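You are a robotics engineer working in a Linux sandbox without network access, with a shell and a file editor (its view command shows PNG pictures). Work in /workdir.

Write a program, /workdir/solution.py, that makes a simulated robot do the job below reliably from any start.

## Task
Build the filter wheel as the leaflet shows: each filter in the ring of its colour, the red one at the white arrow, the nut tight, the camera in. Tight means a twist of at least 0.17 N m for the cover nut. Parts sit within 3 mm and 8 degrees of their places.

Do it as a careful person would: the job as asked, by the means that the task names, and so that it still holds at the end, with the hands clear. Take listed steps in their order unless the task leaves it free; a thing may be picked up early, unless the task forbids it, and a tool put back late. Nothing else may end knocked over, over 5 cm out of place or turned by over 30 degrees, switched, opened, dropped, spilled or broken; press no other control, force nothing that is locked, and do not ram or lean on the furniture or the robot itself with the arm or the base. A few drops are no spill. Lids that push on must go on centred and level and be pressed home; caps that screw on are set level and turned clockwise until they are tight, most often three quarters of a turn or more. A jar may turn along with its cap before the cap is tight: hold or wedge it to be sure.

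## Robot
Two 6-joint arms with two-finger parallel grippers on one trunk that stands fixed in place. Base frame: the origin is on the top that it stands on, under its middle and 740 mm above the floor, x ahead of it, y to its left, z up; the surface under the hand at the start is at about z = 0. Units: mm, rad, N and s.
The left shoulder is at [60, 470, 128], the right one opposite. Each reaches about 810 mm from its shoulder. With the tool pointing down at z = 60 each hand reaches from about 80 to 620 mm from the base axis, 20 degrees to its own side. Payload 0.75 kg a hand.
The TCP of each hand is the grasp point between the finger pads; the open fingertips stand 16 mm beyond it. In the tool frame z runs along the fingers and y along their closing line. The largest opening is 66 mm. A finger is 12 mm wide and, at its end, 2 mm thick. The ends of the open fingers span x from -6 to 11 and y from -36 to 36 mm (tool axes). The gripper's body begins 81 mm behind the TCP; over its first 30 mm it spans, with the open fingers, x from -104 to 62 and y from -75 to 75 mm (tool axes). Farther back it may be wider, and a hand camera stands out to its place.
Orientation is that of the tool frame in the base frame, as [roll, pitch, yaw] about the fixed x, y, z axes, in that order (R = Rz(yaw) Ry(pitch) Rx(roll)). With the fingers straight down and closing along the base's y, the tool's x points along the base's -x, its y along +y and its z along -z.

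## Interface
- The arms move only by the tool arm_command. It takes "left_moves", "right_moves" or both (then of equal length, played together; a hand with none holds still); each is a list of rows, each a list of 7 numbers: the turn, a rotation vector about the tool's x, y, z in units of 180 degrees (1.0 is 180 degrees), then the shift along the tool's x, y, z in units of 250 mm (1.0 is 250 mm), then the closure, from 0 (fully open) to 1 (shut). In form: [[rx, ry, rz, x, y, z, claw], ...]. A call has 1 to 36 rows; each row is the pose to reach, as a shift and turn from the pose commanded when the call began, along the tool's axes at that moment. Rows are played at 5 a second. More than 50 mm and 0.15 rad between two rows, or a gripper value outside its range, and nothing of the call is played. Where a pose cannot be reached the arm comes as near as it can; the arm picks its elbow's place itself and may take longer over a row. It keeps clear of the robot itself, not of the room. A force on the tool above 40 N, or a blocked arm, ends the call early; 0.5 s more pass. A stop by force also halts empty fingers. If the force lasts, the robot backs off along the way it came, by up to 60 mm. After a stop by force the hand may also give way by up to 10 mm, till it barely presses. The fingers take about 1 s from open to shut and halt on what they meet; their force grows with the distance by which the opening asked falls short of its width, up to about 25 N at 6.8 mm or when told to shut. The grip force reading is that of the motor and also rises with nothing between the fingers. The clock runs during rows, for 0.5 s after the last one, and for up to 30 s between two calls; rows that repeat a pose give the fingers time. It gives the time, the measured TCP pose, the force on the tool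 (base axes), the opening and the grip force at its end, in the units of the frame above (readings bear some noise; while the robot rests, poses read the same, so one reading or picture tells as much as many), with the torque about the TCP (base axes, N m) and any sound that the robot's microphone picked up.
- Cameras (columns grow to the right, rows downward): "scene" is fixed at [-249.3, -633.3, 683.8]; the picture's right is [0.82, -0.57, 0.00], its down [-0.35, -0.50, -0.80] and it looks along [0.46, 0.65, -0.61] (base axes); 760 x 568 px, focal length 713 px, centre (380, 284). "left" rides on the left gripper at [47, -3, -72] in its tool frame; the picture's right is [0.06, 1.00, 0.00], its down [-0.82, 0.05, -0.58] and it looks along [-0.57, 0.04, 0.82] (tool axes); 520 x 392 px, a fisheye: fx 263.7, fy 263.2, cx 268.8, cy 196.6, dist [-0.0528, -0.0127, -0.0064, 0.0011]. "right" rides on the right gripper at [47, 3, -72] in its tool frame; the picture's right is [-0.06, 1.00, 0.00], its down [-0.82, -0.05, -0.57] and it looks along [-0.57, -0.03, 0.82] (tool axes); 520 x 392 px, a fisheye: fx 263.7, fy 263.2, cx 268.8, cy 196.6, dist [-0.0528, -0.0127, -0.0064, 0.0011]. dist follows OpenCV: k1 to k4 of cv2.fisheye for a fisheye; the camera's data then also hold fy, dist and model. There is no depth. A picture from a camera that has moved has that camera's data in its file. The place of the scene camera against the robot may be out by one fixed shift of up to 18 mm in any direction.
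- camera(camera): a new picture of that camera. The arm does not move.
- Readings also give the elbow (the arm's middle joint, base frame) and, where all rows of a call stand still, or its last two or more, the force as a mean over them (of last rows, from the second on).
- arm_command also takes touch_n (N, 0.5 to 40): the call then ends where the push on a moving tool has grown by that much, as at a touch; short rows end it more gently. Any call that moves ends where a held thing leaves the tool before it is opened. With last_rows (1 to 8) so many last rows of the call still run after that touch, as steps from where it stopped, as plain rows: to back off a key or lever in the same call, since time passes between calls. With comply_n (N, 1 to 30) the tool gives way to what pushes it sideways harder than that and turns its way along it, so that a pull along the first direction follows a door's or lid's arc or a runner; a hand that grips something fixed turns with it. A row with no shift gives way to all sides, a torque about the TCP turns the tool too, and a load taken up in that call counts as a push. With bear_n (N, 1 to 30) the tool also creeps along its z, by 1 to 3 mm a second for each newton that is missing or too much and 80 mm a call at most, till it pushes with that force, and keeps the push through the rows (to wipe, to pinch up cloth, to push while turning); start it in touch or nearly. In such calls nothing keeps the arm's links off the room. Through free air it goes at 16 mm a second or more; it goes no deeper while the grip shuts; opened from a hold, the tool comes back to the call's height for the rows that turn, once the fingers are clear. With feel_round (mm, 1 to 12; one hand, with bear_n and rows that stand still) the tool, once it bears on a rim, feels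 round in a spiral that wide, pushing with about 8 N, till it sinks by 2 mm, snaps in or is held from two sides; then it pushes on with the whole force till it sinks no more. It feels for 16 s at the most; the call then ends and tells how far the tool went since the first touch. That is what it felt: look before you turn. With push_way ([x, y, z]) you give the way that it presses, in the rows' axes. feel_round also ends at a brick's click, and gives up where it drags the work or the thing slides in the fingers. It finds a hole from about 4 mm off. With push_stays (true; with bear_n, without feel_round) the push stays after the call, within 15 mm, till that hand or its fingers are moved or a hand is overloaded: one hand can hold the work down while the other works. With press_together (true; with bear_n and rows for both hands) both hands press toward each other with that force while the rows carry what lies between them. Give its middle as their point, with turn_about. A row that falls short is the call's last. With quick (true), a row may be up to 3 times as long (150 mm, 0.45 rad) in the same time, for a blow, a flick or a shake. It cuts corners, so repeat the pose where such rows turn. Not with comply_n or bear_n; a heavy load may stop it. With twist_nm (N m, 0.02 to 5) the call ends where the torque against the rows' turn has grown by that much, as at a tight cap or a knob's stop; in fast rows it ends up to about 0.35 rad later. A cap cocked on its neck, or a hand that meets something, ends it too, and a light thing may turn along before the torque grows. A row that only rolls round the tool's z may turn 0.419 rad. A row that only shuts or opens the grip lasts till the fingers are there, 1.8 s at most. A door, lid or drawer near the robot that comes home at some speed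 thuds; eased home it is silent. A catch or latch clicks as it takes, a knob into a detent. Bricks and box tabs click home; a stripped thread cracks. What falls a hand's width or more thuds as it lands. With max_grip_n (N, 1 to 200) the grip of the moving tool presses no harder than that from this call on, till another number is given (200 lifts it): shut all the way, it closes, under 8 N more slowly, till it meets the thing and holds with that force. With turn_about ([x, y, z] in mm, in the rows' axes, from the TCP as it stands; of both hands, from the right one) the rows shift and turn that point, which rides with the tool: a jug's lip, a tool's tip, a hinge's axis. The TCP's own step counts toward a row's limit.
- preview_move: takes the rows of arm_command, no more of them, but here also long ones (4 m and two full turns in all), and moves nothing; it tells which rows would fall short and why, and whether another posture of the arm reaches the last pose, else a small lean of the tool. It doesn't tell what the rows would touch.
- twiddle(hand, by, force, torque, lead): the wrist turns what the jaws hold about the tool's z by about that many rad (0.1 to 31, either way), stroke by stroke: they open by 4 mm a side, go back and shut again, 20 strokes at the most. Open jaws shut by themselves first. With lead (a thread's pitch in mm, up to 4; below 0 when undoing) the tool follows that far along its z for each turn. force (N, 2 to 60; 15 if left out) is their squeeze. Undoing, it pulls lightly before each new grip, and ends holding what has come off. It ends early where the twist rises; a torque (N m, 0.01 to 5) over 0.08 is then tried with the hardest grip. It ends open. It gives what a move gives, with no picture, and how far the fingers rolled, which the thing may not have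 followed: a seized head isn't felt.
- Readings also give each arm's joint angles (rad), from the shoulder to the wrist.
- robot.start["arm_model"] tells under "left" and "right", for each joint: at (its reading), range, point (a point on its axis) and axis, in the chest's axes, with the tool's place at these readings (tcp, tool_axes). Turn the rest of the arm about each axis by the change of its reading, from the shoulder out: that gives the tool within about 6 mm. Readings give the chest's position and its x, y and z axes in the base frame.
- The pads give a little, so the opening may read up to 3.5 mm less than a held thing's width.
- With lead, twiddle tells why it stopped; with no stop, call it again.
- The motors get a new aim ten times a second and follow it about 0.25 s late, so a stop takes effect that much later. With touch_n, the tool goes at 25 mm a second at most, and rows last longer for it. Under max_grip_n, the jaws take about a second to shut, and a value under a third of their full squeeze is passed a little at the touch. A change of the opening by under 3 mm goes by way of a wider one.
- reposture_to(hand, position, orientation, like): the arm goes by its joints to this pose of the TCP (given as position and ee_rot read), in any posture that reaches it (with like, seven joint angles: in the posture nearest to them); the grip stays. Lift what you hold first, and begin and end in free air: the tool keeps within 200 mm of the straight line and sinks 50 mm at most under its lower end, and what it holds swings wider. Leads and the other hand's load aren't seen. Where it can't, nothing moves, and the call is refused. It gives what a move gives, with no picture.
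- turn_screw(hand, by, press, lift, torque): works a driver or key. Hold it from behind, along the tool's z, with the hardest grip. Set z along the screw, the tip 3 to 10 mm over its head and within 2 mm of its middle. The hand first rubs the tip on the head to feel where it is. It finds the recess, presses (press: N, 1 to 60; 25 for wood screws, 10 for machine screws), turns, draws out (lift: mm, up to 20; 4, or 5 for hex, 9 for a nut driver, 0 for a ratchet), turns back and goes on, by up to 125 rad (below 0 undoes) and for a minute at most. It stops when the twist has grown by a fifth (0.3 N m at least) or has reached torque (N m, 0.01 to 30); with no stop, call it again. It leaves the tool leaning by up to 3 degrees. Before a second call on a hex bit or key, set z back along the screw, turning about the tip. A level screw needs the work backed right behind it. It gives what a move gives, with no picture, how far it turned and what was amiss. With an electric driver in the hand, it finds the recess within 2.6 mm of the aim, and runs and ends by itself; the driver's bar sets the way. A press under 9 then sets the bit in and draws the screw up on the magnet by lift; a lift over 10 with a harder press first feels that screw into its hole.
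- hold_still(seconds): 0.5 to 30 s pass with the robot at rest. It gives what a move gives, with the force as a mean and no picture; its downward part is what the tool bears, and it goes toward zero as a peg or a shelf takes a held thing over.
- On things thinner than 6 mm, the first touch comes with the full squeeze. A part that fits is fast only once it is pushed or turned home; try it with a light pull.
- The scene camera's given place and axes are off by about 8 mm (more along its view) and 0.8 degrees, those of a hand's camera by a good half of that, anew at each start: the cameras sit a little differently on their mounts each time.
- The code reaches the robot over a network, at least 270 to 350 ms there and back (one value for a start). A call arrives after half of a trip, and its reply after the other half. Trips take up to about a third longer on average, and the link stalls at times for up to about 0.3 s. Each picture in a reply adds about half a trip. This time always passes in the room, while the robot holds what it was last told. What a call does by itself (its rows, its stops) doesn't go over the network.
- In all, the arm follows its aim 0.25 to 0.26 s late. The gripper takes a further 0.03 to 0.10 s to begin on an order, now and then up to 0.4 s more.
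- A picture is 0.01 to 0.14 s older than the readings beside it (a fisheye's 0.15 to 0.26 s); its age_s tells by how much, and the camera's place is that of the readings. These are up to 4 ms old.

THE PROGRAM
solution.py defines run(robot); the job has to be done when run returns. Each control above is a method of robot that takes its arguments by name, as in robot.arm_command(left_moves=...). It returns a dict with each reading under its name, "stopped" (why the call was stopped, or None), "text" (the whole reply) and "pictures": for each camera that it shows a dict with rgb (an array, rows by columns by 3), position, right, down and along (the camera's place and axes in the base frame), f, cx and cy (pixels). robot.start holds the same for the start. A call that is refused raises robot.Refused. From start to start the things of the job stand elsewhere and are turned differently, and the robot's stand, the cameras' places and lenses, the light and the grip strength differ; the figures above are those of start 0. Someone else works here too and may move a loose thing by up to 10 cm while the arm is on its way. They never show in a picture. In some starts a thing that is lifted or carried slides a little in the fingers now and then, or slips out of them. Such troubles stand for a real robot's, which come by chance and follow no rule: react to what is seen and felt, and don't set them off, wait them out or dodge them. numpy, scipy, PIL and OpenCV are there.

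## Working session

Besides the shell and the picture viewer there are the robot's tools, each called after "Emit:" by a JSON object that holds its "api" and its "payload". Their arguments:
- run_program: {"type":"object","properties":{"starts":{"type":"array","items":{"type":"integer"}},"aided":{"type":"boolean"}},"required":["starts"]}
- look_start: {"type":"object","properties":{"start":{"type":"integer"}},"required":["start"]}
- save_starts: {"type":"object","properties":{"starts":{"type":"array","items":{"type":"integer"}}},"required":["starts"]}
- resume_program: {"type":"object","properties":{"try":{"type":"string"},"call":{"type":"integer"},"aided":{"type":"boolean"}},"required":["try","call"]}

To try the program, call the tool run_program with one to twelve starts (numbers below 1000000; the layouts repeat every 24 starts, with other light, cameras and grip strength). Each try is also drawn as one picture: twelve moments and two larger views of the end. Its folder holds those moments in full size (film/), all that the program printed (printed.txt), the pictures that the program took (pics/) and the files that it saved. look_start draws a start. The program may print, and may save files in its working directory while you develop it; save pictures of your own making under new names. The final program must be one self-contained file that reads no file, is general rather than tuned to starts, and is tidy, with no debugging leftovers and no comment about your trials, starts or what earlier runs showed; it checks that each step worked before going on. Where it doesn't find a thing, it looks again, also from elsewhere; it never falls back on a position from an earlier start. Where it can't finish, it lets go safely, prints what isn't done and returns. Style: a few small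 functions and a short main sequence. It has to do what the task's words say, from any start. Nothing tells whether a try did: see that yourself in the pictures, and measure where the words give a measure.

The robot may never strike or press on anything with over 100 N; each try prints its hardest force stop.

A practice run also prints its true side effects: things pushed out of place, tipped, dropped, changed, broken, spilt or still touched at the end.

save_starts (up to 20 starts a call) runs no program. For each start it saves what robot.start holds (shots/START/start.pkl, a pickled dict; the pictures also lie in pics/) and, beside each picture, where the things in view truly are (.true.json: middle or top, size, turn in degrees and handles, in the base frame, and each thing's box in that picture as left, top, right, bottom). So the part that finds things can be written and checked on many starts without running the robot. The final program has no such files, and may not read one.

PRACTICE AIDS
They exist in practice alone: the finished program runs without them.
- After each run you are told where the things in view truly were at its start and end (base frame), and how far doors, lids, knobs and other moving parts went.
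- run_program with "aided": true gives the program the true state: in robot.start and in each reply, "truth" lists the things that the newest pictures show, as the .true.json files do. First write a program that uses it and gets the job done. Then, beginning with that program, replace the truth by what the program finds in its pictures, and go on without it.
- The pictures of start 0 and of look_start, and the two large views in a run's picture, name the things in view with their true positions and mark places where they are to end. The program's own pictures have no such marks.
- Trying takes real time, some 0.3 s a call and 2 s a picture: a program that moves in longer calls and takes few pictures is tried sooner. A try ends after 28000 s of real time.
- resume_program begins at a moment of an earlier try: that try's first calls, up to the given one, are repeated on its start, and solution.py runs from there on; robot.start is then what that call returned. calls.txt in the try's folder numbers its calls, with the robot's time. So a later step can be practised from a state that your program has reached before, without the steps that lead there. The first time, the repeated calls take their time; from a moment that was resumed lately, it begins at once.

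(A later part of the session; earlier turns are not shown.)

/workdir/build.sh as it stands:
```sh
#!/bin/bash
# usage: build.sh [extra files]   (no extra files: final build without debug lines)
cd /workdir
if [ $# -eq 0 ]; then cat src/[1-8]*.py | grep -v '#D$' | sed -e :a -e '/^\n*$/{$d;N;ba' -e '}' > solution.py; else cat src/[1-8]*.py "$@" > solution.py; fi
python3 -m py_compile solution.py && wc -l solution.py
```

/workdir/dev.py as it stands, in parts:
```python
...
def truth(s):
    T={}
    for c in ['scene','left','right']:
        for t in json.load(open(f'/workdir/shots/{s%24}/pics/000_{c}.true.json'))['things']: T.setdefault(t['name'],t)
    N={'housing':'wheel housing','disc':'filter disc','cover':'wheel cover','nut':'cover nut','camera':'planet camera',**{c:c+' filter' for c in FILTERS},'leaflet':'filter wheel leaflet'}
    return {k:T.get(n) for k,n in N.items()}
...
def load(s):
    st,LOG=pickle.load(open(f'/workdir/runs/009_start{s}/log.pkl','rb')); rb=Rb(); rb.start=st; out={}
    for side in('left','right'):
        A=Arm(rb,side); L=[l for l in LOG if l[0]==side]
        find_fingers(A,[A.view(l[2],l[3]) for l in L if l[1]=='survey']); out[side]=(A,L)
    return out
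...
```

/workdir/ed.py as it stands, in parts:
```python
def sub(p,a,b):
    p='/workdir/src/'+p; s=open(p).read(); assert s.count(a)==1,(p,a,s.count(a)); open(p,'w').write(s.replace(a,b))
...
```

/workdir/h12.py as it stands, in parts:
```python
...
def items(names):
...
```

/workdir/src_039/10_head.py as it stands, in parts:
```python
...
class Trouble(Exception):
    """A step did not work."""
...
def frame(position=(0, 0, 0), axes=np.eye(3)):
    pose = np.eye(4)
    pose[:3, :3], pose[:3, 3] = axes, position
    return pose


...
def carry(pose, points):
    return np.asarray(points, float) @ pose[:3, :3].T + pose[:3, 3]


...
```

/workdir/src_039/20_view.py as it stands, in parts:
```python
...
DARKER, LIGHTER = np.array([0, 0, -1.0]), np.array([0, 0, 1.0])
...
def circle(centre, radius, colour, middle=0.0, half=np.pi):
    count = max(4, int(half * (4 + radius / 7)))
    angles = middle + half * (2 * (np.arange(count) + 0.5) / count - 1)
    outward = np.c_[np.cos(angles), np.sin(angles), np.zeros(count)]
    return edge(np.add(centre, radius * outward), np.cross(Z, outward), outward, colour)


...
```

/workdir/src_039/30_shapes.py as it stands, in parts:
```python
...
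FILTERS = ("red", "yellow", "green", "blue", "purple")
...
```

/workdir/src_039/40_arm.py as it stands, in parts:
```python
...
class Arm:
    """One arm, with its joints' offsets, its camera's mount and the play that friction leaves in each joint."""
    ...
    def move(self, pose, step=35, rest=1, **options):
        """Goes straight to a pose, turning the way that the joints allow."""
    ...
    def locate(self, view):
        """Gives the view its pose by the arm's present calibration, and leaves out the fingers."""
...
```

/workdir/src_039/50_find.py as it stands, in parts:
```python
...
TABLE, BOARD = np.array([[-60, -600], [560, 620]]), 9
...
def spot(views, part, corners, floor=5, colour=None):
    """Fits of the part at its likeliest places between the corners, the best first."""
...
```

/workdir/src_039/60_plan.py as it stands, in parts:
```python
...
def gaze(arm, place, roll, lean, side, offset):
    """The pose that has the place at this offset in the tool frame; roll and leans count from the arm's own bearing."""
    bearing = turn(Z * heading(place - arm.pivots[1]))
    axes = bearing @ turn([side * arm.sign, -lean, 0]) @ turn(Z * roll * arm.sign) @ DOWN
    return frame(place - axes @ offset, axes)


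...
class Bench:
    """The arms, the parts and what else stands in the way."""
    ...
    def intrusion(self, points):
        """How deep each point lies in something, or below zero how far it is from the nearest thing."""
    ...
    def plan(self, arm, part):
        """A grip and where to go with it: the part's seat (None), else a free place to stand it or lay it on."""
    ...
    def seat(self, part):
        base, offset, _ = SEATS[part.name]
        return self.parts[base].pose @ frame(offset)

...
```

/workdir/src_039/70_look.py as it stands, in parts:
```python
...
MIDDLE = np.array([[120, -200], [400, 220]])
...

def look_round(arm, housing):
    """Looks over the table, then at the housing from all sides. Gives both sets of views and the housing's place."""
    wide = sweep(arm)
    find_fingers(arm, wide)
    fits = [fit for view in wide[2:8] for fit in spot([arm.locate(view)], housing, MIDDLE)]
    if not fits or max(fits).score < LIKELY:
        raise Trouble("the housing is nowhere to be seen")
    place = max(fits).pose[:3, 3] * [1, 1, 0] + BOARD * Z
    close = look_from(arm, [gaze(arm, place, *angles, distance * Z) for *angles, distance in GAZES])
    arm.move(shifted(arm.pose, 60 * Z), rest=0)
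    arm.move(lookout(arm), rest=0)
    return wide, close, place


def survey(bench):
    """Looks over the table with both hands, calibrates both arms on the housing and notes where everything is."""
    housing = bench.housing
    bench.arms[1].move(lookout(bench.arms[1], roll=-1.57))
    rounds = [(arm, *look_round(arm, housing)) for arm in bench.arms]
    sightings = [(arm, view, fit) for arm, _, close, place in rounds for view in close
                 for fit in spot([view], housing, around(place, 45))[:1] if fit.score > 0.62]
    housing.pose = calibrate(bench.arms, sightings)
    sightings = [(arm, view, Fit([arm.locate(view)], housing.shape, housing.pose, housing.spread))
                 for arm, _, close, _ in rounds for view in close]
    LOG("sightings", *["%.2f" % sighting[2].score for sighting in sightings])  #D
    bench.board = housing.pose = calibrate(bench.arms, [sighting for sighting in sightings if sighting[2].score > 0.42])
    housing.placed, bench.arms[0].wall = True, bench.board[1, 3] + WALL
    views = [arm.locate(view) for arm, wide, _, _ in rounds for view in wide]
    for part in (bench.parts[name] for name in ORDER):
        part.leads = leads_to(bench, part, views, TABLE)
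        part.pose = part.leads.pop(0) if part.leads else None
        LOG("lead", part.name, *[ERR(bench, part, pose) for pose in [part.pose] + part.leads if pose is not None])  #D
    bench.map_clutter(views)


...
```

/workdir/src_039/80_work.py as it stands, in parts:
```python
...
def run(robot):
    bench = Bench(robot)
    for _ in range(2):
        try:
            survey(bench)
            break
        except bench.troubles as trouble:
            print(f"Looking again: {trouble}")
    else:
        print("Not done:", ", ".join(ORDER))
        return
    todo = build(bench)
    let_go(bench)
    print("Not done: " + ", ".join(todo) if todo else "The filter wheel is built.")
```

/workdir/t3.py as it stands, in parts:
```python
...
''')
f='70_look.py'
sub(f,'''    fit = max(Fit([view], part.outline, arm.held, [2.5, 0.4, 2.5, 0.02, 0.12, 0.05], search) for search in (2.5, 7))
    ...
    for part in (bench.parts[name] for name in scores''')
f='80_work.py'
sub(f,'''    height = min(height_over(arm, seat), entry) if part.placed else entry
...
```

```bash
cd /workdir && awk '/===== camera 1/{p=1} p' runs/040_start161/log.txt | cut -c1-150 | grep -v "down 1[0-9]\|refit nut" | head -90
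```

```text
 510  940 ===== camera 1
 512  944 detour 170
 516  952 find camera [ 398.1 -278.7   37.4] 0.68 [ 399.8 -278.6   27.1] tilt 0.5 2 | [ 399.  -277.7   32.2] tilt 1.7 | [ 398.4 -279.4   31.4] tilt 1.
 517  952 cost 2.1 lean 17.2 None
 517  952 detour 170
 522  964 hover 0.68 0.80 [ 399.9 -278.6   27.7] tilt 0.4
 528  974 at grip [-0.2  0.4 -0.3  0.1 -0.   0.1]
 530  976 in hand camera 0.45 [-0.3  0.3 -1.3  0.5 -0.2 -1. ] open 35.5
 532  978 in hand camera 0.47 [ 0.2  0.3 -0.3 -0.  -0.1  0. ] open 35.5
 536  984 in hand camera 0.44 [ 0.6  0.1 -0.3 -0.1  0.6  0.3] open 35.5
 536  984   refit cover 0.64 [ 0.3  0.2  0.1 -0.3  0.1  0.1]
 538  988 over seat [ 0.2 -0.3 13.6 -0.2 -0.2  0. ] None None
 540  990     down 7.6 [ 0.1  0.7 11.4 -0.  -0.1  0.1] [-1.3, -2.8, 9.3]
 542  992 in hand camera 0.55 [ 1.3 -0.  -0.5  0.   1.5 -0.1] open 35.5
 542  992   refit cover 0.54 [ 0.3  0.3  0.4  0.2  0.2 -1.2]
 549 1002 over seat [-1.4  0.2 14.8  0.3 -0.2  0.4] None None
 551 1004     down 8.8 [ 0.1  0.5 11.5  0.5 -0.6  0.2] [-0.2, -0.6, 4.3]
 552 1005     down 5.8 [ 0.9  2.2 11.6  1.  -0.8  0.3] [-0.2, -1.1, 5.6]
 553 1006     down 2.8 [ 1.4  3.7 11.7  1.2 -0.9  0.3] [-1.0, -2.1, 9.1]
 555 1008 in hand camera 0.54 [ 0.2 -0.1 -0.2  0.2  0.3 -0.4] open 35.5
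 555 1008   refit cover 0.72 [ 0.1 -0.1 -0.1  0.2 -0.2  0.8]
 562 1017 over seat [ 0.7  0.7 16.1  0.3  0.1 -0.3] None None
 565 1021     down 7.1 [ 1.7  2.7 12.1  1.  -0.3  0. ] [-0.3, -1.1, 10.3]
 567 1022 in hand camera 0.49 [ 0.4 -0.1 -0.3  0.1  1.  -0.1] open 35.5
 567 1022   refit cover 0.65 [-0.   0.4  0.  -0.1  0.1 -0. ]
 570 1027 over seat [ 0.   0.4 15.2  0.2 -0.1 -0. ] None None
 572 1029     down 9.2 [-1.   1.2 11.9  0.5 -0.2 -0.2] [0.0, -0.3, 4.4]
 573 1030     down 6.2 [-0.6  2.1 12.   0.7 -0.3 -0.1] [-0.1, 0.0, 6.5]
 575 1032 in hand camera 0.53 [ 0.4 -0.  -0.   0.1  0.3 -0.2] open 35.5
 575 1032   refit cover 0.68 [ 0.1 -0.3  0.   0.   0.2  0.3]
 576 1034 over seat [-0.3 -0.1 16.  -0.1 -0.2  0.2] None None
 579 1037     down 7.0 [ 0.1  0.6 11.1  0.5 -0.1 -0. ] [-1.6, -1.8, 8.5]
 581 1039 in hand camera 0.51 [ 0.6 -0.1 -0.2  0.1  1.3 -0.1] open 35.5
 581 1039   refit cover 0.64 [-0.   0.1 -0.1 -0.2 -0.1 -0.2]
 586 1046 over seat [-0.4 -0.  15.5  0.4 -0.1 -0.1] None None
 588 1048     down 9.5 [ 0.6  1.6 12.   0.6 -0.3  0.1] [0.0, -0.3, 2.8]
 589 1049     down 6.5 [ 1.   2.7 12.1  0.9 -0.4  0.2] [0.3, 0.5, 6.1]
 591 1051 in hand camera 0.52 [ 0.2 -0.1 -0.1  0.1  0.2 -0.2] open 35.5
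 591 1051   refit cover 0.71 [ 0.  -0.  -0.  -0.   0.1  0.3]
 598 1060 over seat [-1.4  0.  16.5  0.7  0.3 -0.2] None None
 601 1064     down 7.5 [-0.3  2.2 11.6  1.1 -0.1 -0.3] [-2.6, -1.8, 8.5]
 603 1065 in hand camera 0.53 [ 0.3 -0.  -0.2 -0.   0.5  0. ] open 35.5
 603 1065   refit cover 0.57 [ 0.2  0.3  0.2  0.1 -0.   0. ]
 606 1070 over seat [-0.2 -0.1 15.3  0.1 -0.1 -0.2] None None
 608 1072     down 9.3 [ 0.3  0.8 11.7  0.3 -0.5  0.3] [-0.7, 0.3, 4.2]
 609 1073     down 6.3 [ 0.3  1.8 11.9  0.6 -0.5  0.1] [-0.9, -1.8, 6.3]
 611 1075 in hand camera 0.60 [-0.2  0.   0.2 -0.  -0.1  0. ] open 35.5
 611 1075   refit cover 0.71 [-0.1 -0.1 -0.2  0.1 -0.1 -0.4]
 618 1084 over seat [ 1.  -0.3 13.9  0.4  0.  -0.4] None None
 620 1086     down 7.9 [ 0.6  1.7 11.9  0.7 -0.1  0.1] [-0.4, -1.4, 7.0]
 622 1088 in hand camera 0.54 [ 0.5  0.  -0.2 -0.   0.4  0. ] open 35.5
 622 1088   refit cover 0.65 [-0.1  0.1  0.4  0.1  0.1  0.2]
 627 1095 over seat [ 0.2  0.1 15.6  0.6 -0.  -0.4] None None
 629 1097     down 9.6 [ 0.1  0.5 12.1  1.  -0.2 -0.4] [0.4, -0.3, 1.3]
 630 1098     down 6.6 [-0.2  1.1 10.4  1.  -0.1 -0.3] [-1.4, -1.0, 5.1]
 631 1100     down 3.6 [-0.   1.6 10.2  1.2 -0.2 -0.2] [-1.0, -4.1, 11.3]
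 632 1101 TROUBLE the camera part does not go onto its seat
 639 1110 in hand camera 0.61 [-1.1 -0.   0.9 -0.1 -1.4  0.3] open 35.5
 641 1114     down 4.6 [ 0.  -1.   4.2  0.   0.3 -0.1] [0.3, 0.3, 0.3]
 642 1115     down 1.6 [ 0.4 -1.   1.4 -0.   0.3 -0.2] [0.8, -0.2, 1.6]
 643 1116     down -1.4 [ 0.6 -0.2  0.8  0.2  0.2 -0.3] [-1.4, -4.5, 11.8]
 647 1126 ===== camera 2
 651 1134   refit cover 0.75 [-0.3 -0.2 -0.3 -0.4  0.   0.2]
 651 1134   review nut [ 0.1 -1.   0. ] tilt 1.8 yaw 0.0 None
 651 1134   review cover [0.4 0.6 0.4] tilt 0.4 yaw 0.0 None
 651 1134   housing None
 655 1142 find camera [ 210.7 -350.6   42.1] 0.78 [ 211.3 -349.8   37. ] tilt 0.3 1 | [ 212.6 -349.7   35.1] tilt 0.5
 656 1142 cost 1.0 lean 0.0 None
 658 1150 hover 0.76 0.80 [ 211.3 -349.8   36.5] tilt 0.6
 667 1165 at grip [-1.2 -1.  -2.  -0.6  0.  -0. ]
 669 1166 in hand camera 0.74 [-0.1  0.4 -0.6  0.1 -0.1  0. ] open 35.7
 671 1168 in hand camera 0.86 [ 0.2  0.3 -0.2 -0.3  0.1  0. ] open 35.7
 675 1174 in hand camera 0.84 [ 0.8  0.2 -0.6 -0.2  0.4  0. ] open 35.7
 675 1174   refit cover 0.71 [-0.  -0.3 -0.3  0.2 -0.4  0.2]
 682 1184 over seat [-1.   2.7 16.   0.2  0.   0. ] None None
 685 1188     down 7.0 [-0.4 -0.5  7.4 -0.5 -0.2 -0.1] [-0.5, 0.6, 0.4]
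 686 1189     down 4.0 [-0.3 -0.2  5.1 -0.5 -0.2 -0. ] [0.5, 1.2, 1.5]
 687 1190     down 1.0 [-0.   0.2  1.1 -0.3 -0.3  0. ] [-0.7, -0.6, 0.8]
 688 1191     down -2.0 [ 0.4  0.3  0.2 -0.1 -0.5  0.1] [0.3, -0.1, 4.6]
 689 1192     down -5.0 [ 0.7  0.6  0.   0.1 -0.6  0.1] [1.0, -0.5, 12.4]
 696 1205   refit camera 0.67 [-0.3 -0.7 -0.4 -0.5  1.6 -0. ]
 696 1205   refit cover 0.74 [-0.2 -0.1  0.4  0.  -0.1 -0.3]
 696 1205   review camera [ 0.5 -0.2 -0.7] tilt 1.2 yaw 0.0 None
 696 1205   review nut [ 0.5 -0.2  0.6] tilt 2.4 yaw 0.0 None
 696 1205   review cover [-0.2 -0.4  0. ] tilt 0.6 yaw 0.1 None
 696 1205   housing None
 699 1213 cpu 113.2
```

```bash
cd /workdir && cat > t5.py <<'E'
from dev import *
for s in range(24):
    T=truth(s); y0=T['housing']['centre'][1] if T['housing'] else None
    print(s,'y%4d'%y0,' '.join('%s(%d,%d,%d%s)'%(k[:3],*(np.array(t['centre'])-[0,y0,0]),'/%d'%t['tilt'] if t.get('tilt',0)>8 else '') if t else k[:3]+'?' for k,t in T.items() if k not in('housing',)))
E
python3 t5.py; ls shots | tr '\n' ' '; ls -t *.py | head -30 | tr '\n' ' '
```

```text
0 y -40 dis(285,168,20) cov(77,-145,16) nut(209,-327,17) cam(321,-333,39) red(123,302,6) yel(119,207,6) gre(360,308,15) blu(253,278,15) pur(247,342,15) lea(504,-17,133)
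1 y  60 dis(309,167,20) cov(225,-183,25) nut(189,-355,17) cam(359,-319,39) red(217,445,6) yel(89,148,6) gre(313,331,15) blu(253,278,15) pur(258,365,13/39) lea(506,8,133)
2 y -40 dis(285,168,20) cov(269,-178,25) nut(186,-328,17) cam(323,-337,39) red(188,335,15) yel(193,235,15) gre(320,280,15) blu(253,278,15) pur(292,431,6) lea(501,-50,133)
3 y -40 dis(285,168,20) cov(147,-191,23) nut(191,-348,17) cam(317,-345,39) red(188,358,15) yel(112,89,6) gre(320,280,15) blu(253,278,15) pur(292,433,6) lea(492,-9,133)
4 y -40 dis(285,167,20) cov(269,-178,25) nut(226,-331,17) cam(486,-328,30) red(186,315,15) yel(193,235,15) gre(438,324,6) blu(253,278,15) pur(176,406,6) lea(497,-50,133)
5 y  60 dis(285,167,20) cov(234,-183,25) nut(115,-376,8) cam(275,-417,21/79) red(184,365,13/39) yel(154,191,11/23) gre(331,299,15) blu(253,278,15) pur(329,371,11/24) lea(509,55,133)
6 y  10 dis(285,168,20) cov(148,-226,23) nut(224,-392,8) cam(302,-351,39) red(181,358,15) yel(111,270,6) gre(320,280,15) blu(253,278,15) pur(189,428,6) lea(506,-2,133)
7 y -40 dis(285,167,20) cov(123,-195,21) nut(205,-374,13/90) cam(416,-383,19/90) red(140,405,6) yel(91,205,6) gre(370,289,13/36) blu(256,297,15) pur(314,409,6) lea(504,7,133)
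8 y  60 dis(285,167,20) cov(163,-273,25) nut(151,-389,8) cam(424,-297,30) red(250,401,6) yel(193,235,15) gre(302,291,15) blu(253,278,15) pur(434,339,6) lea(502,-11,133)
9 y  10 dis(217,178,20) cov(269,-178,25) nut(227,-343,17) cam(293,-390,30) red(158,310,12/31) yel(93,140,6) gre(320,280,15) blu(253,278,15) pur(278,456,6) lea(509,9,133)
10 y  10 dis(285,168,20) cov(269,-178,25) nut(187,-336,17) cam(317,-327,39) red(208,401,6) yel(94,201,6) gre(320,280,15) blu(253,278,15) pur(432,345,6) lea(507,-47,133)
11 y  60 dis(285,168,20) cov(164,-196,25) nut(113,-397,8) cam(428,-345,30) red(214,350,15) yel(193,235,15) gre(442,288,6) blu(253,278,15) pur(247,462,6) lea(501,-52,133)
12 y  10 dis(285,168,20) cov(192,-174,25) nut(219,-374,12/90) cam(293,-341,39) red(190,367,12/32) yel(193,235,15) gre(487,271,6) blu(253,278,15) pur(307,339,15) lea(494,2,133)
13 y  60 dis(285,167,20) cov(221,-191,25) nut(233,-307,17) cam(321,-336,39) red(198,367,12/31) yel(11,228,6) gre(320,280,15) blu(253,278,15) pur(308,348,15) lea(503,-9,133)
14 y -40 dis(285,168,20) cov(148,-231,23) nut(223,-372,8) cam(328,-319,39) red(192,343,15) yel(99,208,6) gre(315,314,15) blu(253,314,15) pur(155,406,6) lea(499,-84,133)
15 y -40 dis(285,168,20) cov(269,-178,25) nut(225,-308,17) cam(418,-241,19/90) red(269,440,6) yel(193,235,15) gre(308,311,15) blu(253,278,15) pur(440,263,6) lea(488,4,133)
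16 y -40 dis(285,167,20) cov(229,-183,25) nut(231,-328,17) cam(303,-416,21/82) red(218,347,15) yel(193,235,15) gre(475,238,6) blu(264,292,15) pur(465,313,6) lea(506,-56,133)
17 y -40 dis(285,168,20) cov(188,-189,25) nut(210,-305,17) cam(397,-239,30) red(222,352,15) yel(154,252,11/24) gre(419,298,6) blu(253,278,15) pur(319,349,15) lea(492,18,133)
18 y -40 dis(285,167,20) cov(129,-210,22) nut(198,-359,17) cam(290,-354,39) red(203,325,15) yel(193,235,15) gre(410,330,6) blu(253,278,15) pur(260,373,11/21) lea(503,-6,133)
19 y -40 dis(285,168,20) cov(269,-178,25) nut(213,-335,17) cam(395,-312,30) red(116,275,6) yel(71,185,6) gre(320,280,15) blu(253,278,15) pur(217,336,15) lea(488,-22,133)
0 1 10 11 12 13 14 15 16 17 18 19 2 20 21 22 23 3 4 5 6 7 8 9 t5.py solution.py t4.py stage4.py stage3.py q3.py t3.py q2.py q1.py sh.py stage.py t2.py dbg.py t1.py mem.py e1.py nutlog.py d11.py stage2.py d10.py d9.py drop.py ed.py d8.py d7.py ins.py d6.py d5.py d4.py d3.py Traceback (most recent call last):
  File "/workdir/t5.py", line 4, in <module>
    print(s,'y%4d'%y0,' '.join('%s(%d,%d,%d%s)'%(k[:3],*(np.array(t['centre'])-[0,y0,0]),'/%d'%t['tilt'] if t.get('tilt',0)>8 else '') if t else k[:3]+'?' for k,t in T.items() if k not in('housing',)))
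            ~~~~~~^~~
TypeError: %d format: a real number is required, not NoneType
```

```bash
cd /workdir && head -40 t1.py; echo ------; head -30 t2.py; echo -----; cat stage.py | head -40; echo ----; cat stage2.py
```

```text
from ed import *
# ---- view
f='20_view.py'
sub(f,'''    if image.ndim == 2:
        return ndimage.map_coordinates(image, rows, order=1)
    return np.stack([ndimage.map_coordinates(image[..., k], rows, order=1) for k in range(image.shape[2])], -1)
''','''    if image.ndim == 2:
        return ndimage.map_coordinates(image, rows, np.float32, order=1)
    return np.stack([sample(image[..., k], pixels) for k in range(image.shape[2])], -1)
''')
cut(f,'class View:','    def bend(','''class View:
    """A fisheye picture, its colours balanced on the wood, with the joint readings at which it was taken."""

    def __init__(self, picture, joints=None):
        self.picture, self.joints, self.rgb, self.lens = picture, joints, picture["rgb"], picture["dist"]
        self.focal = np.array([picture["f"], picture["fy"]])
        self.centre = np.array([picture["cx"], picture["cy"]])
        red, green, blue = np.moveaxis(np.log(cv2.GaussianBlur(np.float32(self.rgb), (0, 0), 0.7) + 6), -1, 0)
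        self.tone = np.dstack([red - green, green - blue, np.maximum(np.maximum(red, green), blue)])
        wood = (abs(self.tone[..., :2] - [0.25, 0.47]) < [0.23, 0.28]).all(-1) & (self.tone[..., 2] > 4.1)
        self.tone -= (np.median(self.tone[wood], 0) - np.r_[WOOD, 0]) if wood.mean() > 0.03 else np.array([0, 0, 5])
        self.pose = self.clear = None

    def seen_from(self, pose):
        """Sets the camera's pose. All of the picture but its rim counts as clear."""
        height, width = self.rgb.shape[:2]
        rows, columns = np.indices((height, width))
        self.pose, self.clear = pose, np.hypot(columns - width / 2, rows - height / 2) < width / 2 - 8
        self.clear[:3] = self.clear[-3:] = False
        return self

''')
sub(f,"        return sample(self.clear.astype(np.float32), pixels) > 0.9","        return sample(self.clear.view(np.uint8), pixels) > 0.9")
sub(f,'''        like = np.clip(along / 0.2 - 1.6, 0, 1) * np.clip((0.5 - across / (abs(along) + 0.1)) / 0.15, 0, 1) * (self.tone[..., 2] > -1.5)
        if colour == "brass":  # It is paler than yellow paint, and its glare is white.
            like = np.maximum(like * np.clip(6 - 3 * cv2.dilate(along, np.ones((3, 3))), 0, 1), self.rgb[..., :2].min(-1) > 245)
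''','''        like = np.clip(along / 0.2 - 1.6, 0, 1) * np.clip((0.5 - across / (abs(along) + 0.1)) / 0.15, 0, 1)
        like *= self.tone[..., 2] > -1.5
        if colour == "brass":  # It is paler than yellow paint, and its glare is white.
            pale = np.clip(6 - 3 * cv2.dilate(along, np.ones((3, 3))), 0, 1)
------
from ed import *
sub('40_arm.py','''        self.zero, self.limits, pivots, axes = (np.array(model[key])[JOINTS] for key in ("at", "range", "point", "axis"))
        self.pivots, self.axes = pivots + chest, unit(axes)
''','''        self.zero, self.limits = np.array(model["at"])[JOINTS], np.array(model["range"])[JOINTS]
        self.pivots, self.axes = np.add(model["point"], chest)[JOINTS], unit(np.array(model["axis"])[JOINTS])
''')
sub('50_find.py','''        return np.hstack([values] + [weight @ gap(arm.forward(joints + trial[arm][0])[0] @ trial[arm][1] @ pose, housing)
                                     for arm, joints, pose, weight in seen])
''','''        return np.concatenate([values] + [
            weight @ gap(arm.forward(joints + trial[arm][0])[0] @ trial[arm][1] @ pose, housing)
            for arm, joints, pose, weight in seen])
''')
-----

def build(bench):
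    for name in ('nut','camera'):
        part=bench.parts[name]; bench.failures=0
        for k in range(4):
            LOG("=====",name,k); SAVE(bench)
            try:
                arm,views=find(bench,part)
                if tilt(part.pose)<0.3: LOG('upright',TRUE(name)); break
                grip,place=bench.plan(arm,part)
                grasp(bench, arm, part, grip, views)
                set_down(bench, arm, place)
            except bench.troubles as trouble:
                LOG("TROUBLE", trouble); let_go(bench); bench.failures+=1
    return []
----

_fit_part, _staged = fit_part, set()
def restage(bench, part, place_of, leans):
    known = part.pose; arm, views = find(bench, part); place = place_of(arm)
    if known[:3, 2] @ part.pose[:3, 2] < 0: LOG("WRONG WAY"); part.pose = Fit(views, part.shape, known, part.spread).pose
    for cost, grip in bench.grips(arm, part, place, leans):
        if arm.reaches(part.pose @ grip, 44): break
    LOG("STAGE cost", cost); grasp(bench, arm, part, grip, views); set_down(bench, arm, place); arm.look(); LOG("STAGED", TRUE(part.name))
def fit_part(bench, part):
    if part.name == "yellow": raise KeyError("end of test")
    if part.name in ("green", "blue") and part.name not in _staged:
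        _staged.add(part.name)
        restage(bench, part, lambda arm: bench.free_place(arm, part, lying=True), [0.64, 0.72, 0.8, 0.88])
        if True:
            restage(bench, part, lambda arm: bench.free_place(arm, part) @ frame(12.5 * Z, turn(X * np.pi)), [2.2, 2.36, 2.5])
        part.pose = frame(part.middle() * [1, 1, 0] + [8, -6, 9])
    return _fit_part(bench, part)
```

```bash
cd /workdir && cat > t6.py <<'E'
from dev import *
def LOG(*a): pass
import dev; dev.LOG=LOG
class R:
    class Refused(Exception): pass
def bench_of(d):
    r=R(); r.start=pickle.load(open(f'runs/{d}/start.pkl','rb')); b=Bench(r)
    K=pickle.load(open(f'runs/{d}/ckpt.pkl','rb')); k=pickle.loads(K[min(K)])
    for a,v in zip(b.arms,k['arms']): vars(a).update(v)
    b.board,b.clutter=k['board'],k['clutter']
    for n,v in k['parts'].items(): vars(b.parts[n]).update(v)
    return b
Arm.reaches=lambda *a: True
if __name__=='__main__':
  for d in sys.argv[2:]:
    b=bench_of(d); y0=b.board[1,3]; name=sys.argv[1]; P=b.parts[name]
    for n,p in b.parts.items():
        if n!='housing': p.pose=None
    b.parts['disc'].pose=b.seat(b.parts['disc'])
    if name in('nut','camera'): b.parts['cover'].pose=b.seat(b.parts['cover'])
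    ys=np.arange(60,600,30)*(1 if name in FILTERS else -1)
    print(d,name,'y0',round(y0)); print('     '+''.join('%5d'%y for y in ys))
    for x in range(540,-20,-35):
        row=''
        for y in ys:
            pl=np.array([x,y+y0,9. if abs(x-265)<100 and abs(y)<360 else 0]); P.pose=None
            ring=carry(frame(pl),circle(11*Z,P.radius,DARKER)[:,:3])
            if b.intrusion(ring).max()>0: row+='    #'; continue
            P.pose=frame(pl); arm=min(b.arms,key=lambda a:np.linalg.norm(a.pivots[1]-pl))
            try: g,place=b.plan(arm,P); row+='    .' if place is None else '    o'
            except Trouble: row+='    X'
        print('%4d '%x+row)
E
export OMP_NUM_THREADS=1; (timeout 560 python3 t6.py red 040_start164 040_start159 > /tmp/a.txt 2>&1 &  timeout 560 python3 t6.py camera 040_start159 > /tmp/b.txt 2>&1; timeout 300 python3 t6.py nut 040_start159 >> /tmp/b.txt 2>&1; wait); cat /tmp/a.txt /tmp/b.txt
```

```text
040_start164 red y0 62
        60   90  120  150  180  210  240  270  300  330  360  390  420  450  480  510  540  570
 540     #    #    #    #    #    #    #    #    #    #    #    o    .    .    .    .    .    .
 505     #    #    #    #    #    #    #    #    #    #    #    o    .    .    .    .    .    .
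 470     #    #    #    #    #    #    #    #    #    #    #    .    .    .    .    .    .    .
 435     #    #    #    #    #    #    #    #    #    #    #    .    .    .    .    .    .    .
 400     #    #    #    #    #    #    #    #    #    #    .    .    .    .    .    .    .    .
 365     .    .    .    .    .    .    .    .    .    .    .    .    .    .    .    .    .    .
 330     #    .    .    .    .    .    .    .    .    .    .    .    .    .    .    .    .    .
 295     #    .    .    .    .    .    .    .    .    .    .    .    .    .    .    .    .    .
 260     #    .    .    .    .    .    .    .    .    .    .    .    .    .    .    .    .    .
 225     #    .    .    .    .    .    .    .    .    .    .    .    .    .    .    .    .    .
 190     .    .    .    .    .    .    .    .    .    .    .    .    .    .    .    .    .    .
 155     .    .    .    .    .    .    .    .    .    .    #    #    #    #    #    .    .    .
 120     .    .    .    .    .    .    .    .    .    #    #    #    #    #    #    #    o    o
  85     .    .    .    .    .    .    .    .    #    #    #    #    #    #    #    #    X    X
  50     .    .    .    .    .    .    .    .    #    #    #    #    #    #    #    #    X    X
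  15     .    .    .    .    .    .    .    .    #    #    #    #    #    #    #    #    X    o
040_start159 red y0 -37
        60   90  120  150  180  210  240  270  300  330  360  390  420  450  480  510  540  570
 540     #    #    #    #    #    #    o    .    .    .    .    .    .    .    .    .    .    .
 505     #    #    #    #    #    #    o    .    .    .    .    .    .    .    .    .    .    .
 470     #    #    #    #    #    #    o    .    .    .    .    .    .    .    .    .    .    .
 435     #    #    #    #    #    #    o    .    .    .    .    .    .    .    .    .    .    .
 400     #    #    #    #    #    #    .    .    .    .    .    .    .    .    .    .    .    .
 365     .    .    .    .    .    .    .    .    .    .    .    .    .    .    .    .    .    .
 330     .    .    .    .    .    .    .    .    .    .    .    .    .    .    .    .    .    .
 295     #    .    .    .    .    .    .    .    .    .    .    .    .    .    .    .    .    .
 260     #    .    .    .    .    .    .    .    .    .    .    .    .    .    .    .    .    .
 225     #    .    .    .    .    .    .    .    .    .    .    .    .    .    .    .    .    .
 190     .    .    .    .    .    .    .    .    .    .    .    .    .    .    .    .    .    o
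 155     .    .    .    .    .    .    .    .    .    .    .    .    .    #    #    #    #    #
 120     .    .    .    .    .    .    .    .    .    .    .    .    #    #    #    #    #    #
  85     o    .    .    .    .    .    .    .    .    .    .    #    #    #    #    #    #    #
  50     #    o    .    .    .    .    .    .    .    .    .    #    #    #    #    #    #    #
  15     #    #    o    .    .    .    .    .    .    .    .    .    #    #    #    #    #    #
040_start159 camera y0 -37
       -60  -90 -120 -150 -180 -210 -240 -270 -300 -330 -360 -390 -420 -450 -480 -510 -540 -570
 540     #    #    #    #    #    #    o    .    .    .    .    .    #    #    #    .    .    #
 505     #    #    #    #    #    #    o    .    .    .    .    .    #    #    #    .    .    .
 470     #    #    #    #    #    #    o    .    .    .    .    .    #    #    #    .    .    .
 435     #    #    #    #    #    #    .    .    .    .    .    .    .    .    .    .    .    .
 400     #    #    #    #    #    #    .    .    .    .    .    .    .    .    .    .    .    .
 365     .    .    .    .    .    .    .    .    .    .    .    .    .    .    .    .    .    .
 330     .    .    .    .    .    .    .    .    .    .    .    .    .    .    .    .    .    .
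 295     #    .    .    .    .    .    .    .    .    .    .    .    .    .    .    .    .    .
 260     #    #    .    .    .    .    .    .    .    .    .    .    .    .    .    .    .    .
 225     #    .    .    .    .    .    .    .    .    .    .    .    .    .    .    .    .    .
 190     #    .    .    .    .    .    .    .    .    .    .    .    .    .    .    .    .    .
 155     .    .    .    .    .    .    .    .    .    .    #    #    #    #    #    #    .    .
 120     .    .    .    .    .    .    .    .    .    #    #    #    #    #    #    #    #    .
  85     .    .    .    .    .    .    .    .    .    #    #    #    #    #    #    #    #    .
  50     .    .    .    .    .    .    .    .    .    #    #    #    #    #    #    #    #    .
  15     .    .    .    .    .    .    .    .    .    #    #    #    #    #    #    #    #    .
040_start159 nut y0 -37
       -60  -90 -120 -150 -180 -210 -240 -270 -300 -330 -360 -390 -420 -450 -480 -510 -540 -570
 540     #    #    #    #    #    #    o    o    .    .    .    .    #    #    #    X    o    #
 505     #    #    #    #    #    #    o    o    .    .    .    o    #    #    #    .    .    o
 470     #    #    #    #    #    #    o    o    .    .    .    .    #    #    #    .    .    .
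 435     #    #    #    #    #    #    o    o    .    .    .    .    .    o    .    .    .    .
 400     #    #    #    #    #    #    o    o    .    .    .    .    .    .    .    .    .    .
 365     o    o    o    o    o    o    .    .    .    .    .    .    .    .    .    .    .    .
 330     .    .    .    .    .    .    .    .    .    .    .    .    .    .    .    .    .    .
 295     #    .    .    .    .    .    .    .    .    .    .    .    .    .    .    .    .    .
 260     #    .    .    .    .    .    .    .    .    .    .    .    .    .    .    .    .    .
 225     #    .    .    .    .    .    .    .    .    .    .    .    .    .    .    .    .    .
 190     .    .    .    .    .    .    .    .    .    .    o    o    o    o    o    o    .    .
 155     .    .    .    .    .    .    .    .    .    o    o    #    #    #    #    o    o    .
 120     .    .    .    .    .    .    .    .    o    o    #    #    #    #    #    #    o    o
  85     o    .    .    .    .    .    .    .    o    #    #    #    #    #    #    #    #    o
  50     o    .    .    .    .    .    .    .    o    #    #    #    #    #    #    #    #    o
  15     o    o    .    .    .    .    .    .    o    #    #    #    #    #    #    #    #    o
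```

```bash
cd /workdir && python3 - <<'E'
from ed import *
sub('70_look.py','def look_round(arm, housing):','def look_round(arm, housing, corners):')
sub('70_look.py','spot([arm.locate(view)], housing, MIDDLE)]','spot([arm.locate(view)], housing, corners)]')
sub('70_look.py','''def survey(bench):
    """Looks over the table with both hands, calibrates both arms on the housing and notes where everything is."""''','''def survey(bench, corners):
    """Finds the housing between the corners, calibrates both arms on it and notes where everything else is."""''')
sub('70_look.py','look_round(arm, housing)) for arm','look_round(arm, housing, corners)) for arm')
sub('80_work.py','''    for _ in range(2):
        try:
            survey(bench)
''','''    for corners in (MIDDLE, MIDDLE, TABLE):
        try:
            survey(bench, corners)
''')
E
python3 - <<'E'
import pickle,numpy as np,cv2
st=pickle.load(open('/workdir/shots/0/start.pkl','rb'))
im=st['pictures']['scene']['rgb'][40:330,440:760]
cv2.imwrite('/workdir/v/a.png',cv2.resize(im[...,::-1],None,fx=3.4,fy=3.4,interpolation=cv2.INTER_CUBIC))
E
```

```text
(no output)
```

View /workdir/v/a.png

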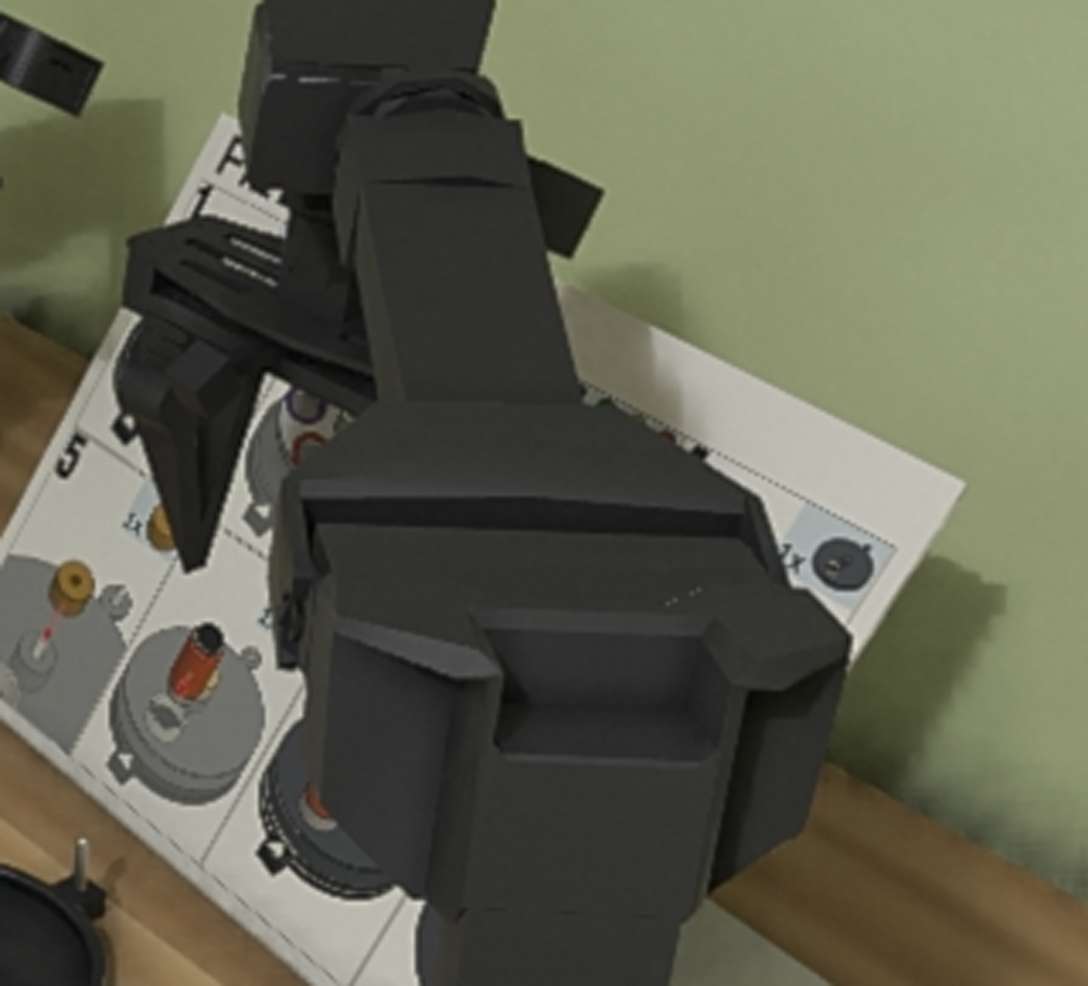

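```bash
cd /workdir && python3 - <<'E'
import cv2
im=cv2.imread('/workdir/runs/038_start134/film/09_1084s.png')[70:315,385:595]
cv2.imwrite('/workdir/v/a.png',cv2.resize(im,None,fx=4,fy=4,interpolation=cv2.INTER_CUBIC))
E
cat > stage5.py <<'E'

_survey, _n = survey, []
def survey(bench, corners):
    _n.append(1); LOG("SURVEY", corners)
    if len(_n) == 1:
        look_round(bench.arms[0], bench.housing, corners)
        bench.arms[1].move(gaze(bench.arms[1], np.array([265., 0, 9]), 0, 0.3, 0, 190 * Z)); raise Trouble("staged")
    if len(_n) == 2: raise Trouble("staged")
    return _survey(bench, corners)
_fit_part = fit_part
def fit_part(bench, part):
    if part.name == "blue": raise KeyError("end of test")
    return _fit_part(bench, part)
E
./build.sh dbg.py stage5.py
```

```text
1454 solution.py
```

View /workdir/v/a.png

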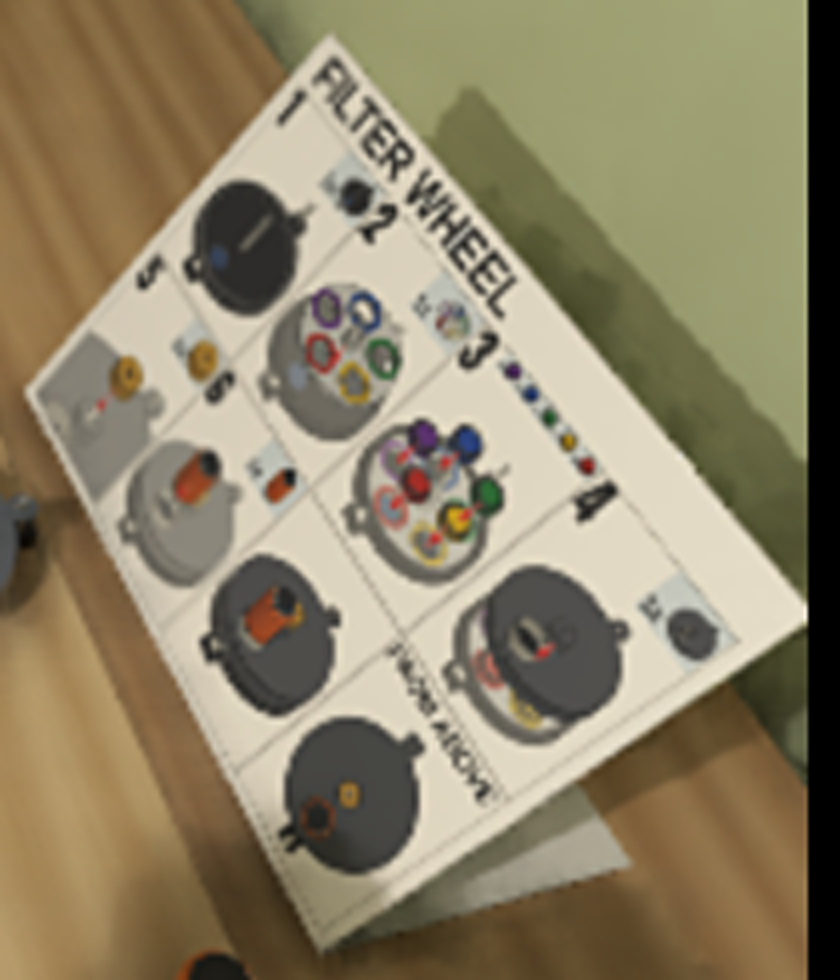

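Emit:
{"api": "run_program", "payload": {"starts": [168,169,173], "aided": true}}

```text
start 168: the program did not end by itself; ended at 43815 s after 41207 calls; force stops 0; side effects: none; picture: runs/041_start168/film.png
truly, at the start (base frame, mm): filter disc middle [285.0, 127.0, 20.0], turned -40.0 degrees; red filter middle [124.0, 262.0, 6.0], turned 177.0 degrees; yellow filter middle [119.0, 167.0, 6.0], turned 88.0 degrees; green filter middle [360.0, 268.0, 15.0], turned -133.0 degrees; blue filter middle [253.0, 238.0, 15.0], turned -90.0 degrees; purple filter middle [247.0, 302.0, 15.0], turned -180.0 degrees; wheel cover middle [76.0, -185.0, 16.0], turned -175.0 degrees; planet camera middle [321.0, -373.0, 39.0], turned 65.0 degrees; cover nut middle [209.0, -367.0, 17.0], turned -139.0 degrees; wheel housing middle [265.0, -40.0, 39.0], turned -90.0 degrees; filter wheel board middle [265.0, -40.0, 5.0], turned -90.0 degrees; filter wheel leaflet middle [504.0, -57.0, 133.0], turned -95.0 degrees; yellow plug middle [377.0, -466.0, 7.0], turned -90.0 degrees; yellow lead middle [263.0, -498.0, 3.0]
truly, at the end (base frame, mm): filter disc middle [285.0, 127.0, 20.0], turned -40.0 degrees; red filter middle [124.0, 262.0, 6.0], turned 177.0 degrees; yellow filter middle [119.0, 167.0, 6.0], turned 88.0 degrees; green filter middle [360.0, 268.0, 15.0], turned -133.0 degrees; blue filter middle [253.0, 238.0, 15.0], turned -90.0 degrees; purple filter middle [247.0, 302.0, 15.0], turned -180.0 degrees; wheel cover middle [76.0, -185.0, 16.0], turned -175.0 degrees; planet camera middle [321.0, -373.0, 39.0], turned 65.0 degrees; cover nut middle [209.0, -367.0, 17.0], turned -139.0 degrees; wheel housing middle [265.0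, -40.0, 39.0], turned -90.0 degrees; filter wheel board middle [265.0, -40.0, 5.0], turned -90.0 degrees; filter wheel leaflet middle [504.0, -57.0, 133.0], turned -95.0 degrees; gearbox board middle [280.0, -40.0, -300.0], turned -90.0 degrees; yellow plug middle [377.0, -466.0, 7.0], turned -90.0 degrees

start 169: the program ran to its end; ended at 386 s after 182 calls; force stops 1, the hardest at 40 N; side effects: none; picture: runs/041_start169/film.png
truly, at the start (base frame, mm): filter disc middle [309.0, 227.0, 20.0], turned -109.0 degrees; red filter middle [217.0, 505.0, 6.0], turned 161.0 degrees; yellow filter middle [89.0, 208.0, 6.0], turned -97.0 degrees; green filter middle [313.0, 391.0, 15.0], turned -120.0 degrees; blue filter middle [253.0, 338.0, 15.0], turned -90.0 degrees; purple filter middle [258.0, 425.0, 13.0], turned -172.0 degrees; wheel cover middle [225.0, -123.0, 25.0], turned -77.0 degrees; planet camera middle [359.0, -259.0, 39.0], turned 106.0 degrees; cover nut middle [189.0, -295.0, 17.0], turned -43.0 degrees; wheel housing middle [264.0, 60.0, 39.0], turned -90.0 degrees; filter wheel board middle [265.0, 60.0, 5.0], turned -90.0 degrees; filter wheel leaflet middle [506.0, 67.0, 133.0], turned -89.0 degrees; yellow plug middle [377.0, -366.0, 7.0], turned -90.0 degrees; yellow lead middle [263.0, -398.0, 3.0]
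truly, at the end (base frame, mm): filter disc middle [266.0, 60.0, 28.0], turned -90.0 degrees; red filter middle [217.0, 505.0, 6.0], turned 161.0 degrees; yellow filter middle [89.0, 208.0, 6.0], turned -97.0 degrees; green filter middle [313.0, 391.0, 15.0], turned -120.0 degrees; blue filter middle [253.0, 338.0, 15.0], turned -90.0 degrees; purple filter middle [253.0, 100.0, 25.0], turned -8.0 degrees; wheel cover middle [225.0, -123.0, 25.0], turned -77.0 degrees; planet camera middle [359.0, -259.0, 39.0], turned 106.0 degrees; cover nut middle [189.0, -295.0, 17.0], turned -43.0 degrees; wheel housing middle [265.0, 60.0, 39.0], turned -90.0 degrees; filter wheel board middle [265.0, 60.0, 5.0], turned -90.0 degrees; red plug middle [376.0, -491.0, 7.0], turned -90.0 degrees; yellow plug middle [377.0, -430.0, 7.0], turned -90.0 degrees; filter wheel leaflet middle [506.0, 67.0, 133.0], turned -89.0 degrees; red plug middle [376.0, -555.0, 7.0], turned -90.0 degrees; yellow plug middle [377.0, -366.0, 7.0], turned -90.0 degrees
Looking again: the left hand was stopped in row 15 (left hand): the force on the tool passed its limit at 40 N (the readings are from after the stop) (hand on the other arm); the commanded pose is now the measured one
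Looking again: staged
EXC ~^^^^^^^^^^^^^
  File "solution.py", line 1453, in fit_part
    if part.name == "blue": raise KeyError("end of test")
                            ^^^^^^^^^^^^^^^^^^^^^^^^^^^^^
KeyError: 'end of test'

start 173: the program ran to its end; ended at 379 s after 188 calls; force stops 0; side effects: none; picture: runs/041_start173/film.png
truly, at the start (base frame, mm): filter disc middle [285.0, 227.0, 20.0], turned -40.0 degrees; red filter middle [184.0, 425.0, 13.0], turned -147.0 degrees; yellow filter middle [154.0, 251.0, 11.0], turned -90.0 degrees; green filter middle [331.0, 359.0, 15.0], turned -93.0 degrees; blue filter middle [253.0, 338.0, 15.0], turned -90.0 degrees; purple filter middle [329.0, 431.0, 11.0], turned 85.0 degrees; wheel cover middle [234.0, -123.0, 25.0], turned 85.0 degrees; planet camera middle [275.0, -357.0, 21.0], turned 13.0 degrees; cover nut middle [115.0, -316.0, 8.0], turned 138.0 degrees; wheel housing middle [264.0, 60.0, 39.0], turned -90.0 degrees; filter wheel board middle [265.0, 60.0, 5.0], turned -90.0 degrees; filter wheel leaflet middle [509.0, 115.0, 133.0], turned -91.0 degrees; yellow plug middle [377.0, -366.0, 7.0], turned -90.0 degrees; yellow lead middle [263.0, -398.0, 3.0]
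truly, at the end (base frame, mm): filter disc middle [266.0, 60.0, 28.0], turned -90.0 degrees; red filter middle [184.0, 425.0, 13.0], turned -147.0 degrees; yellow filter middle [154.0, 251.0, 11.0], turned -90.0 degrees; green filter middle [331.0, 359.0, 15.0], turned -93.0 degrees; blue filter middle [253.0, 338.0, 15.0], turned -90.0 degrees; purple filter middle [253.0, 100.0, 25.0], turned -25.0 degrees; wheel cover middle [234.0, -123.0, 25.0], turned 85.0 degrees; planet camera middle [275.0, -357.0, 21.0], turned 13.0 degrees; cover nut middle [115.0, -316.0, 8.0], turned 138.0 degrees; wheel housing middle [265.0, 60.0, 39.0], turned -90.0 degrees; filter wheel board middle [265.0, 60.0, 5.0], turned -90.0 degrees; red plug middle [376.0, -491.0, 7.0], turned -90.0 degrees; yellow plug middle [377.0, -430.0, 7.0], turned -90.0 degrees; red plug middle [376.0, -555.0, 7.0], turned -90.0 degrees; filter wheel leaflet middle [509.0, 115.0, 133.0], turned -91.0 degrees; yellow plug middle [377.0, -366.0, 7.0], turned -90.0 degrees
Looking again: staged
Looking again: staged
EXC ~^^^^^^^^^^^^^
  File "solution.py", line 1453, in fit_part
    if part.name == "blue": raise KeyError("end of test")
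                            ^^^^^^^^^^^^^^^^^^^^^^^^^^^^^
KeyError: 'end of test'
```

```bash
cd /workdir; d=runs/041_start168; ls $d | head; cat $d/printed.txt | head -5; head -c 1500 $d/log.txt; echo; sed -n '1,75p' $d/calls.txt | awk '{printf "%s %s %s | ",$1,$2,substr($4,1,3)}'; echo; tail -3 $d/calls.txt; grep -n "while" src/*.py
```

```text
calls.txt
film
film.png
log.txt
pics
printed.txt
solution.py
   0    0 SURVEY [[ 120 -200]
 [ 400  220]]

1 3.8 arm | 2 4.1 cam | 3 6.1 arm | 4 6.3 cam | 5 8.6 arm | 6 8.9 cam | 7 11.1 arm | 8 11.4 cam | 9 13.6 arm | 10 13.8 cam | 11 19.7 arm | 12 22.3 arm | 13 22.6 cam | 14 24.8 arm | 15 25.1 cam | 16 27.3 arm | 17 27.6 cam | 18 29.6 arm | 19 29.9 cam | 20 38.5 arm | 21 39.7 arm | 22 40.0 cam | 23 43.2 arm | 24 43.5 cam | 25 46.7 arm | 26 47.0 cam | 27 48.3 arm | 28 48.6 cam | 29 49.9 arm | 30 50.9 arm | 31 52.0 arm | 32 53.0 arm | 33 54.1 arm | 34 55.2 arm | 35 56.3 arm | 36 57.3 arm | 37 58.4 arm | 38 59.5 arm | 39 60.5 arm | 40 61.6 arm | 41 62.7 arm | 42 63.7 arm | 43 64.8 arm | 44 65.9 arm | 45 66.9 arm | 46 68.0 arm | 47 69.1 arm | 48 70.2 arm | 49 71.2 arm | 50 72.3 arm | 51 73.4 arm | 52 74.5 arm | 53 75.5 arm | 54 76.6 arm | 55 77.6 arm | 56 78.7 arm | 57 79.8 arm | 58 80.8 arm | 59 81.9 arm | 60 83.0 arm | 61 84.0 arm | 62 85.2 arm | 63 86.3 arm | 64 87.4 arm | 65 88.4 arm | 66 89.5 arm | 67 90.6 arm | 68 91.7 arm | 69 92.7 arm | 70 93.8 arm | 71 94.8 arm | 72 95.9 arm | 73 97.0 arm | 74 98.1 arm | 75 99.1 arm | 
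41205 43812.7 s arm_command
41206 43813.8 s arm_command
41207 43814.8 s arm_command
src/40_arm.py:139:        while True:
src/50_find.py:76:    for start in itertools.takewhile(lambda _: best.score < 0.65, range(70)):
src/70_look.py:106:        while sweeps and not leads:
src/80_work.py:58:    while aimed > -14 and height - aimed < (1.5 if arm.force[2] > 6 else 6):
src/80_work.py:126:    while (room := 2.9 - arm.wound) > 0.08 and stiff < 5 and most < TIGHT + DRAG + 0.06 and arm.opening > 21.5:
src/80_work.py:141:    while arm.wound > -2.65:
src/80_work.py:204:    while (todo := [name for name in ORDER if not bench.parts[name].seated]) and tries[todo[0]] < 9:
```

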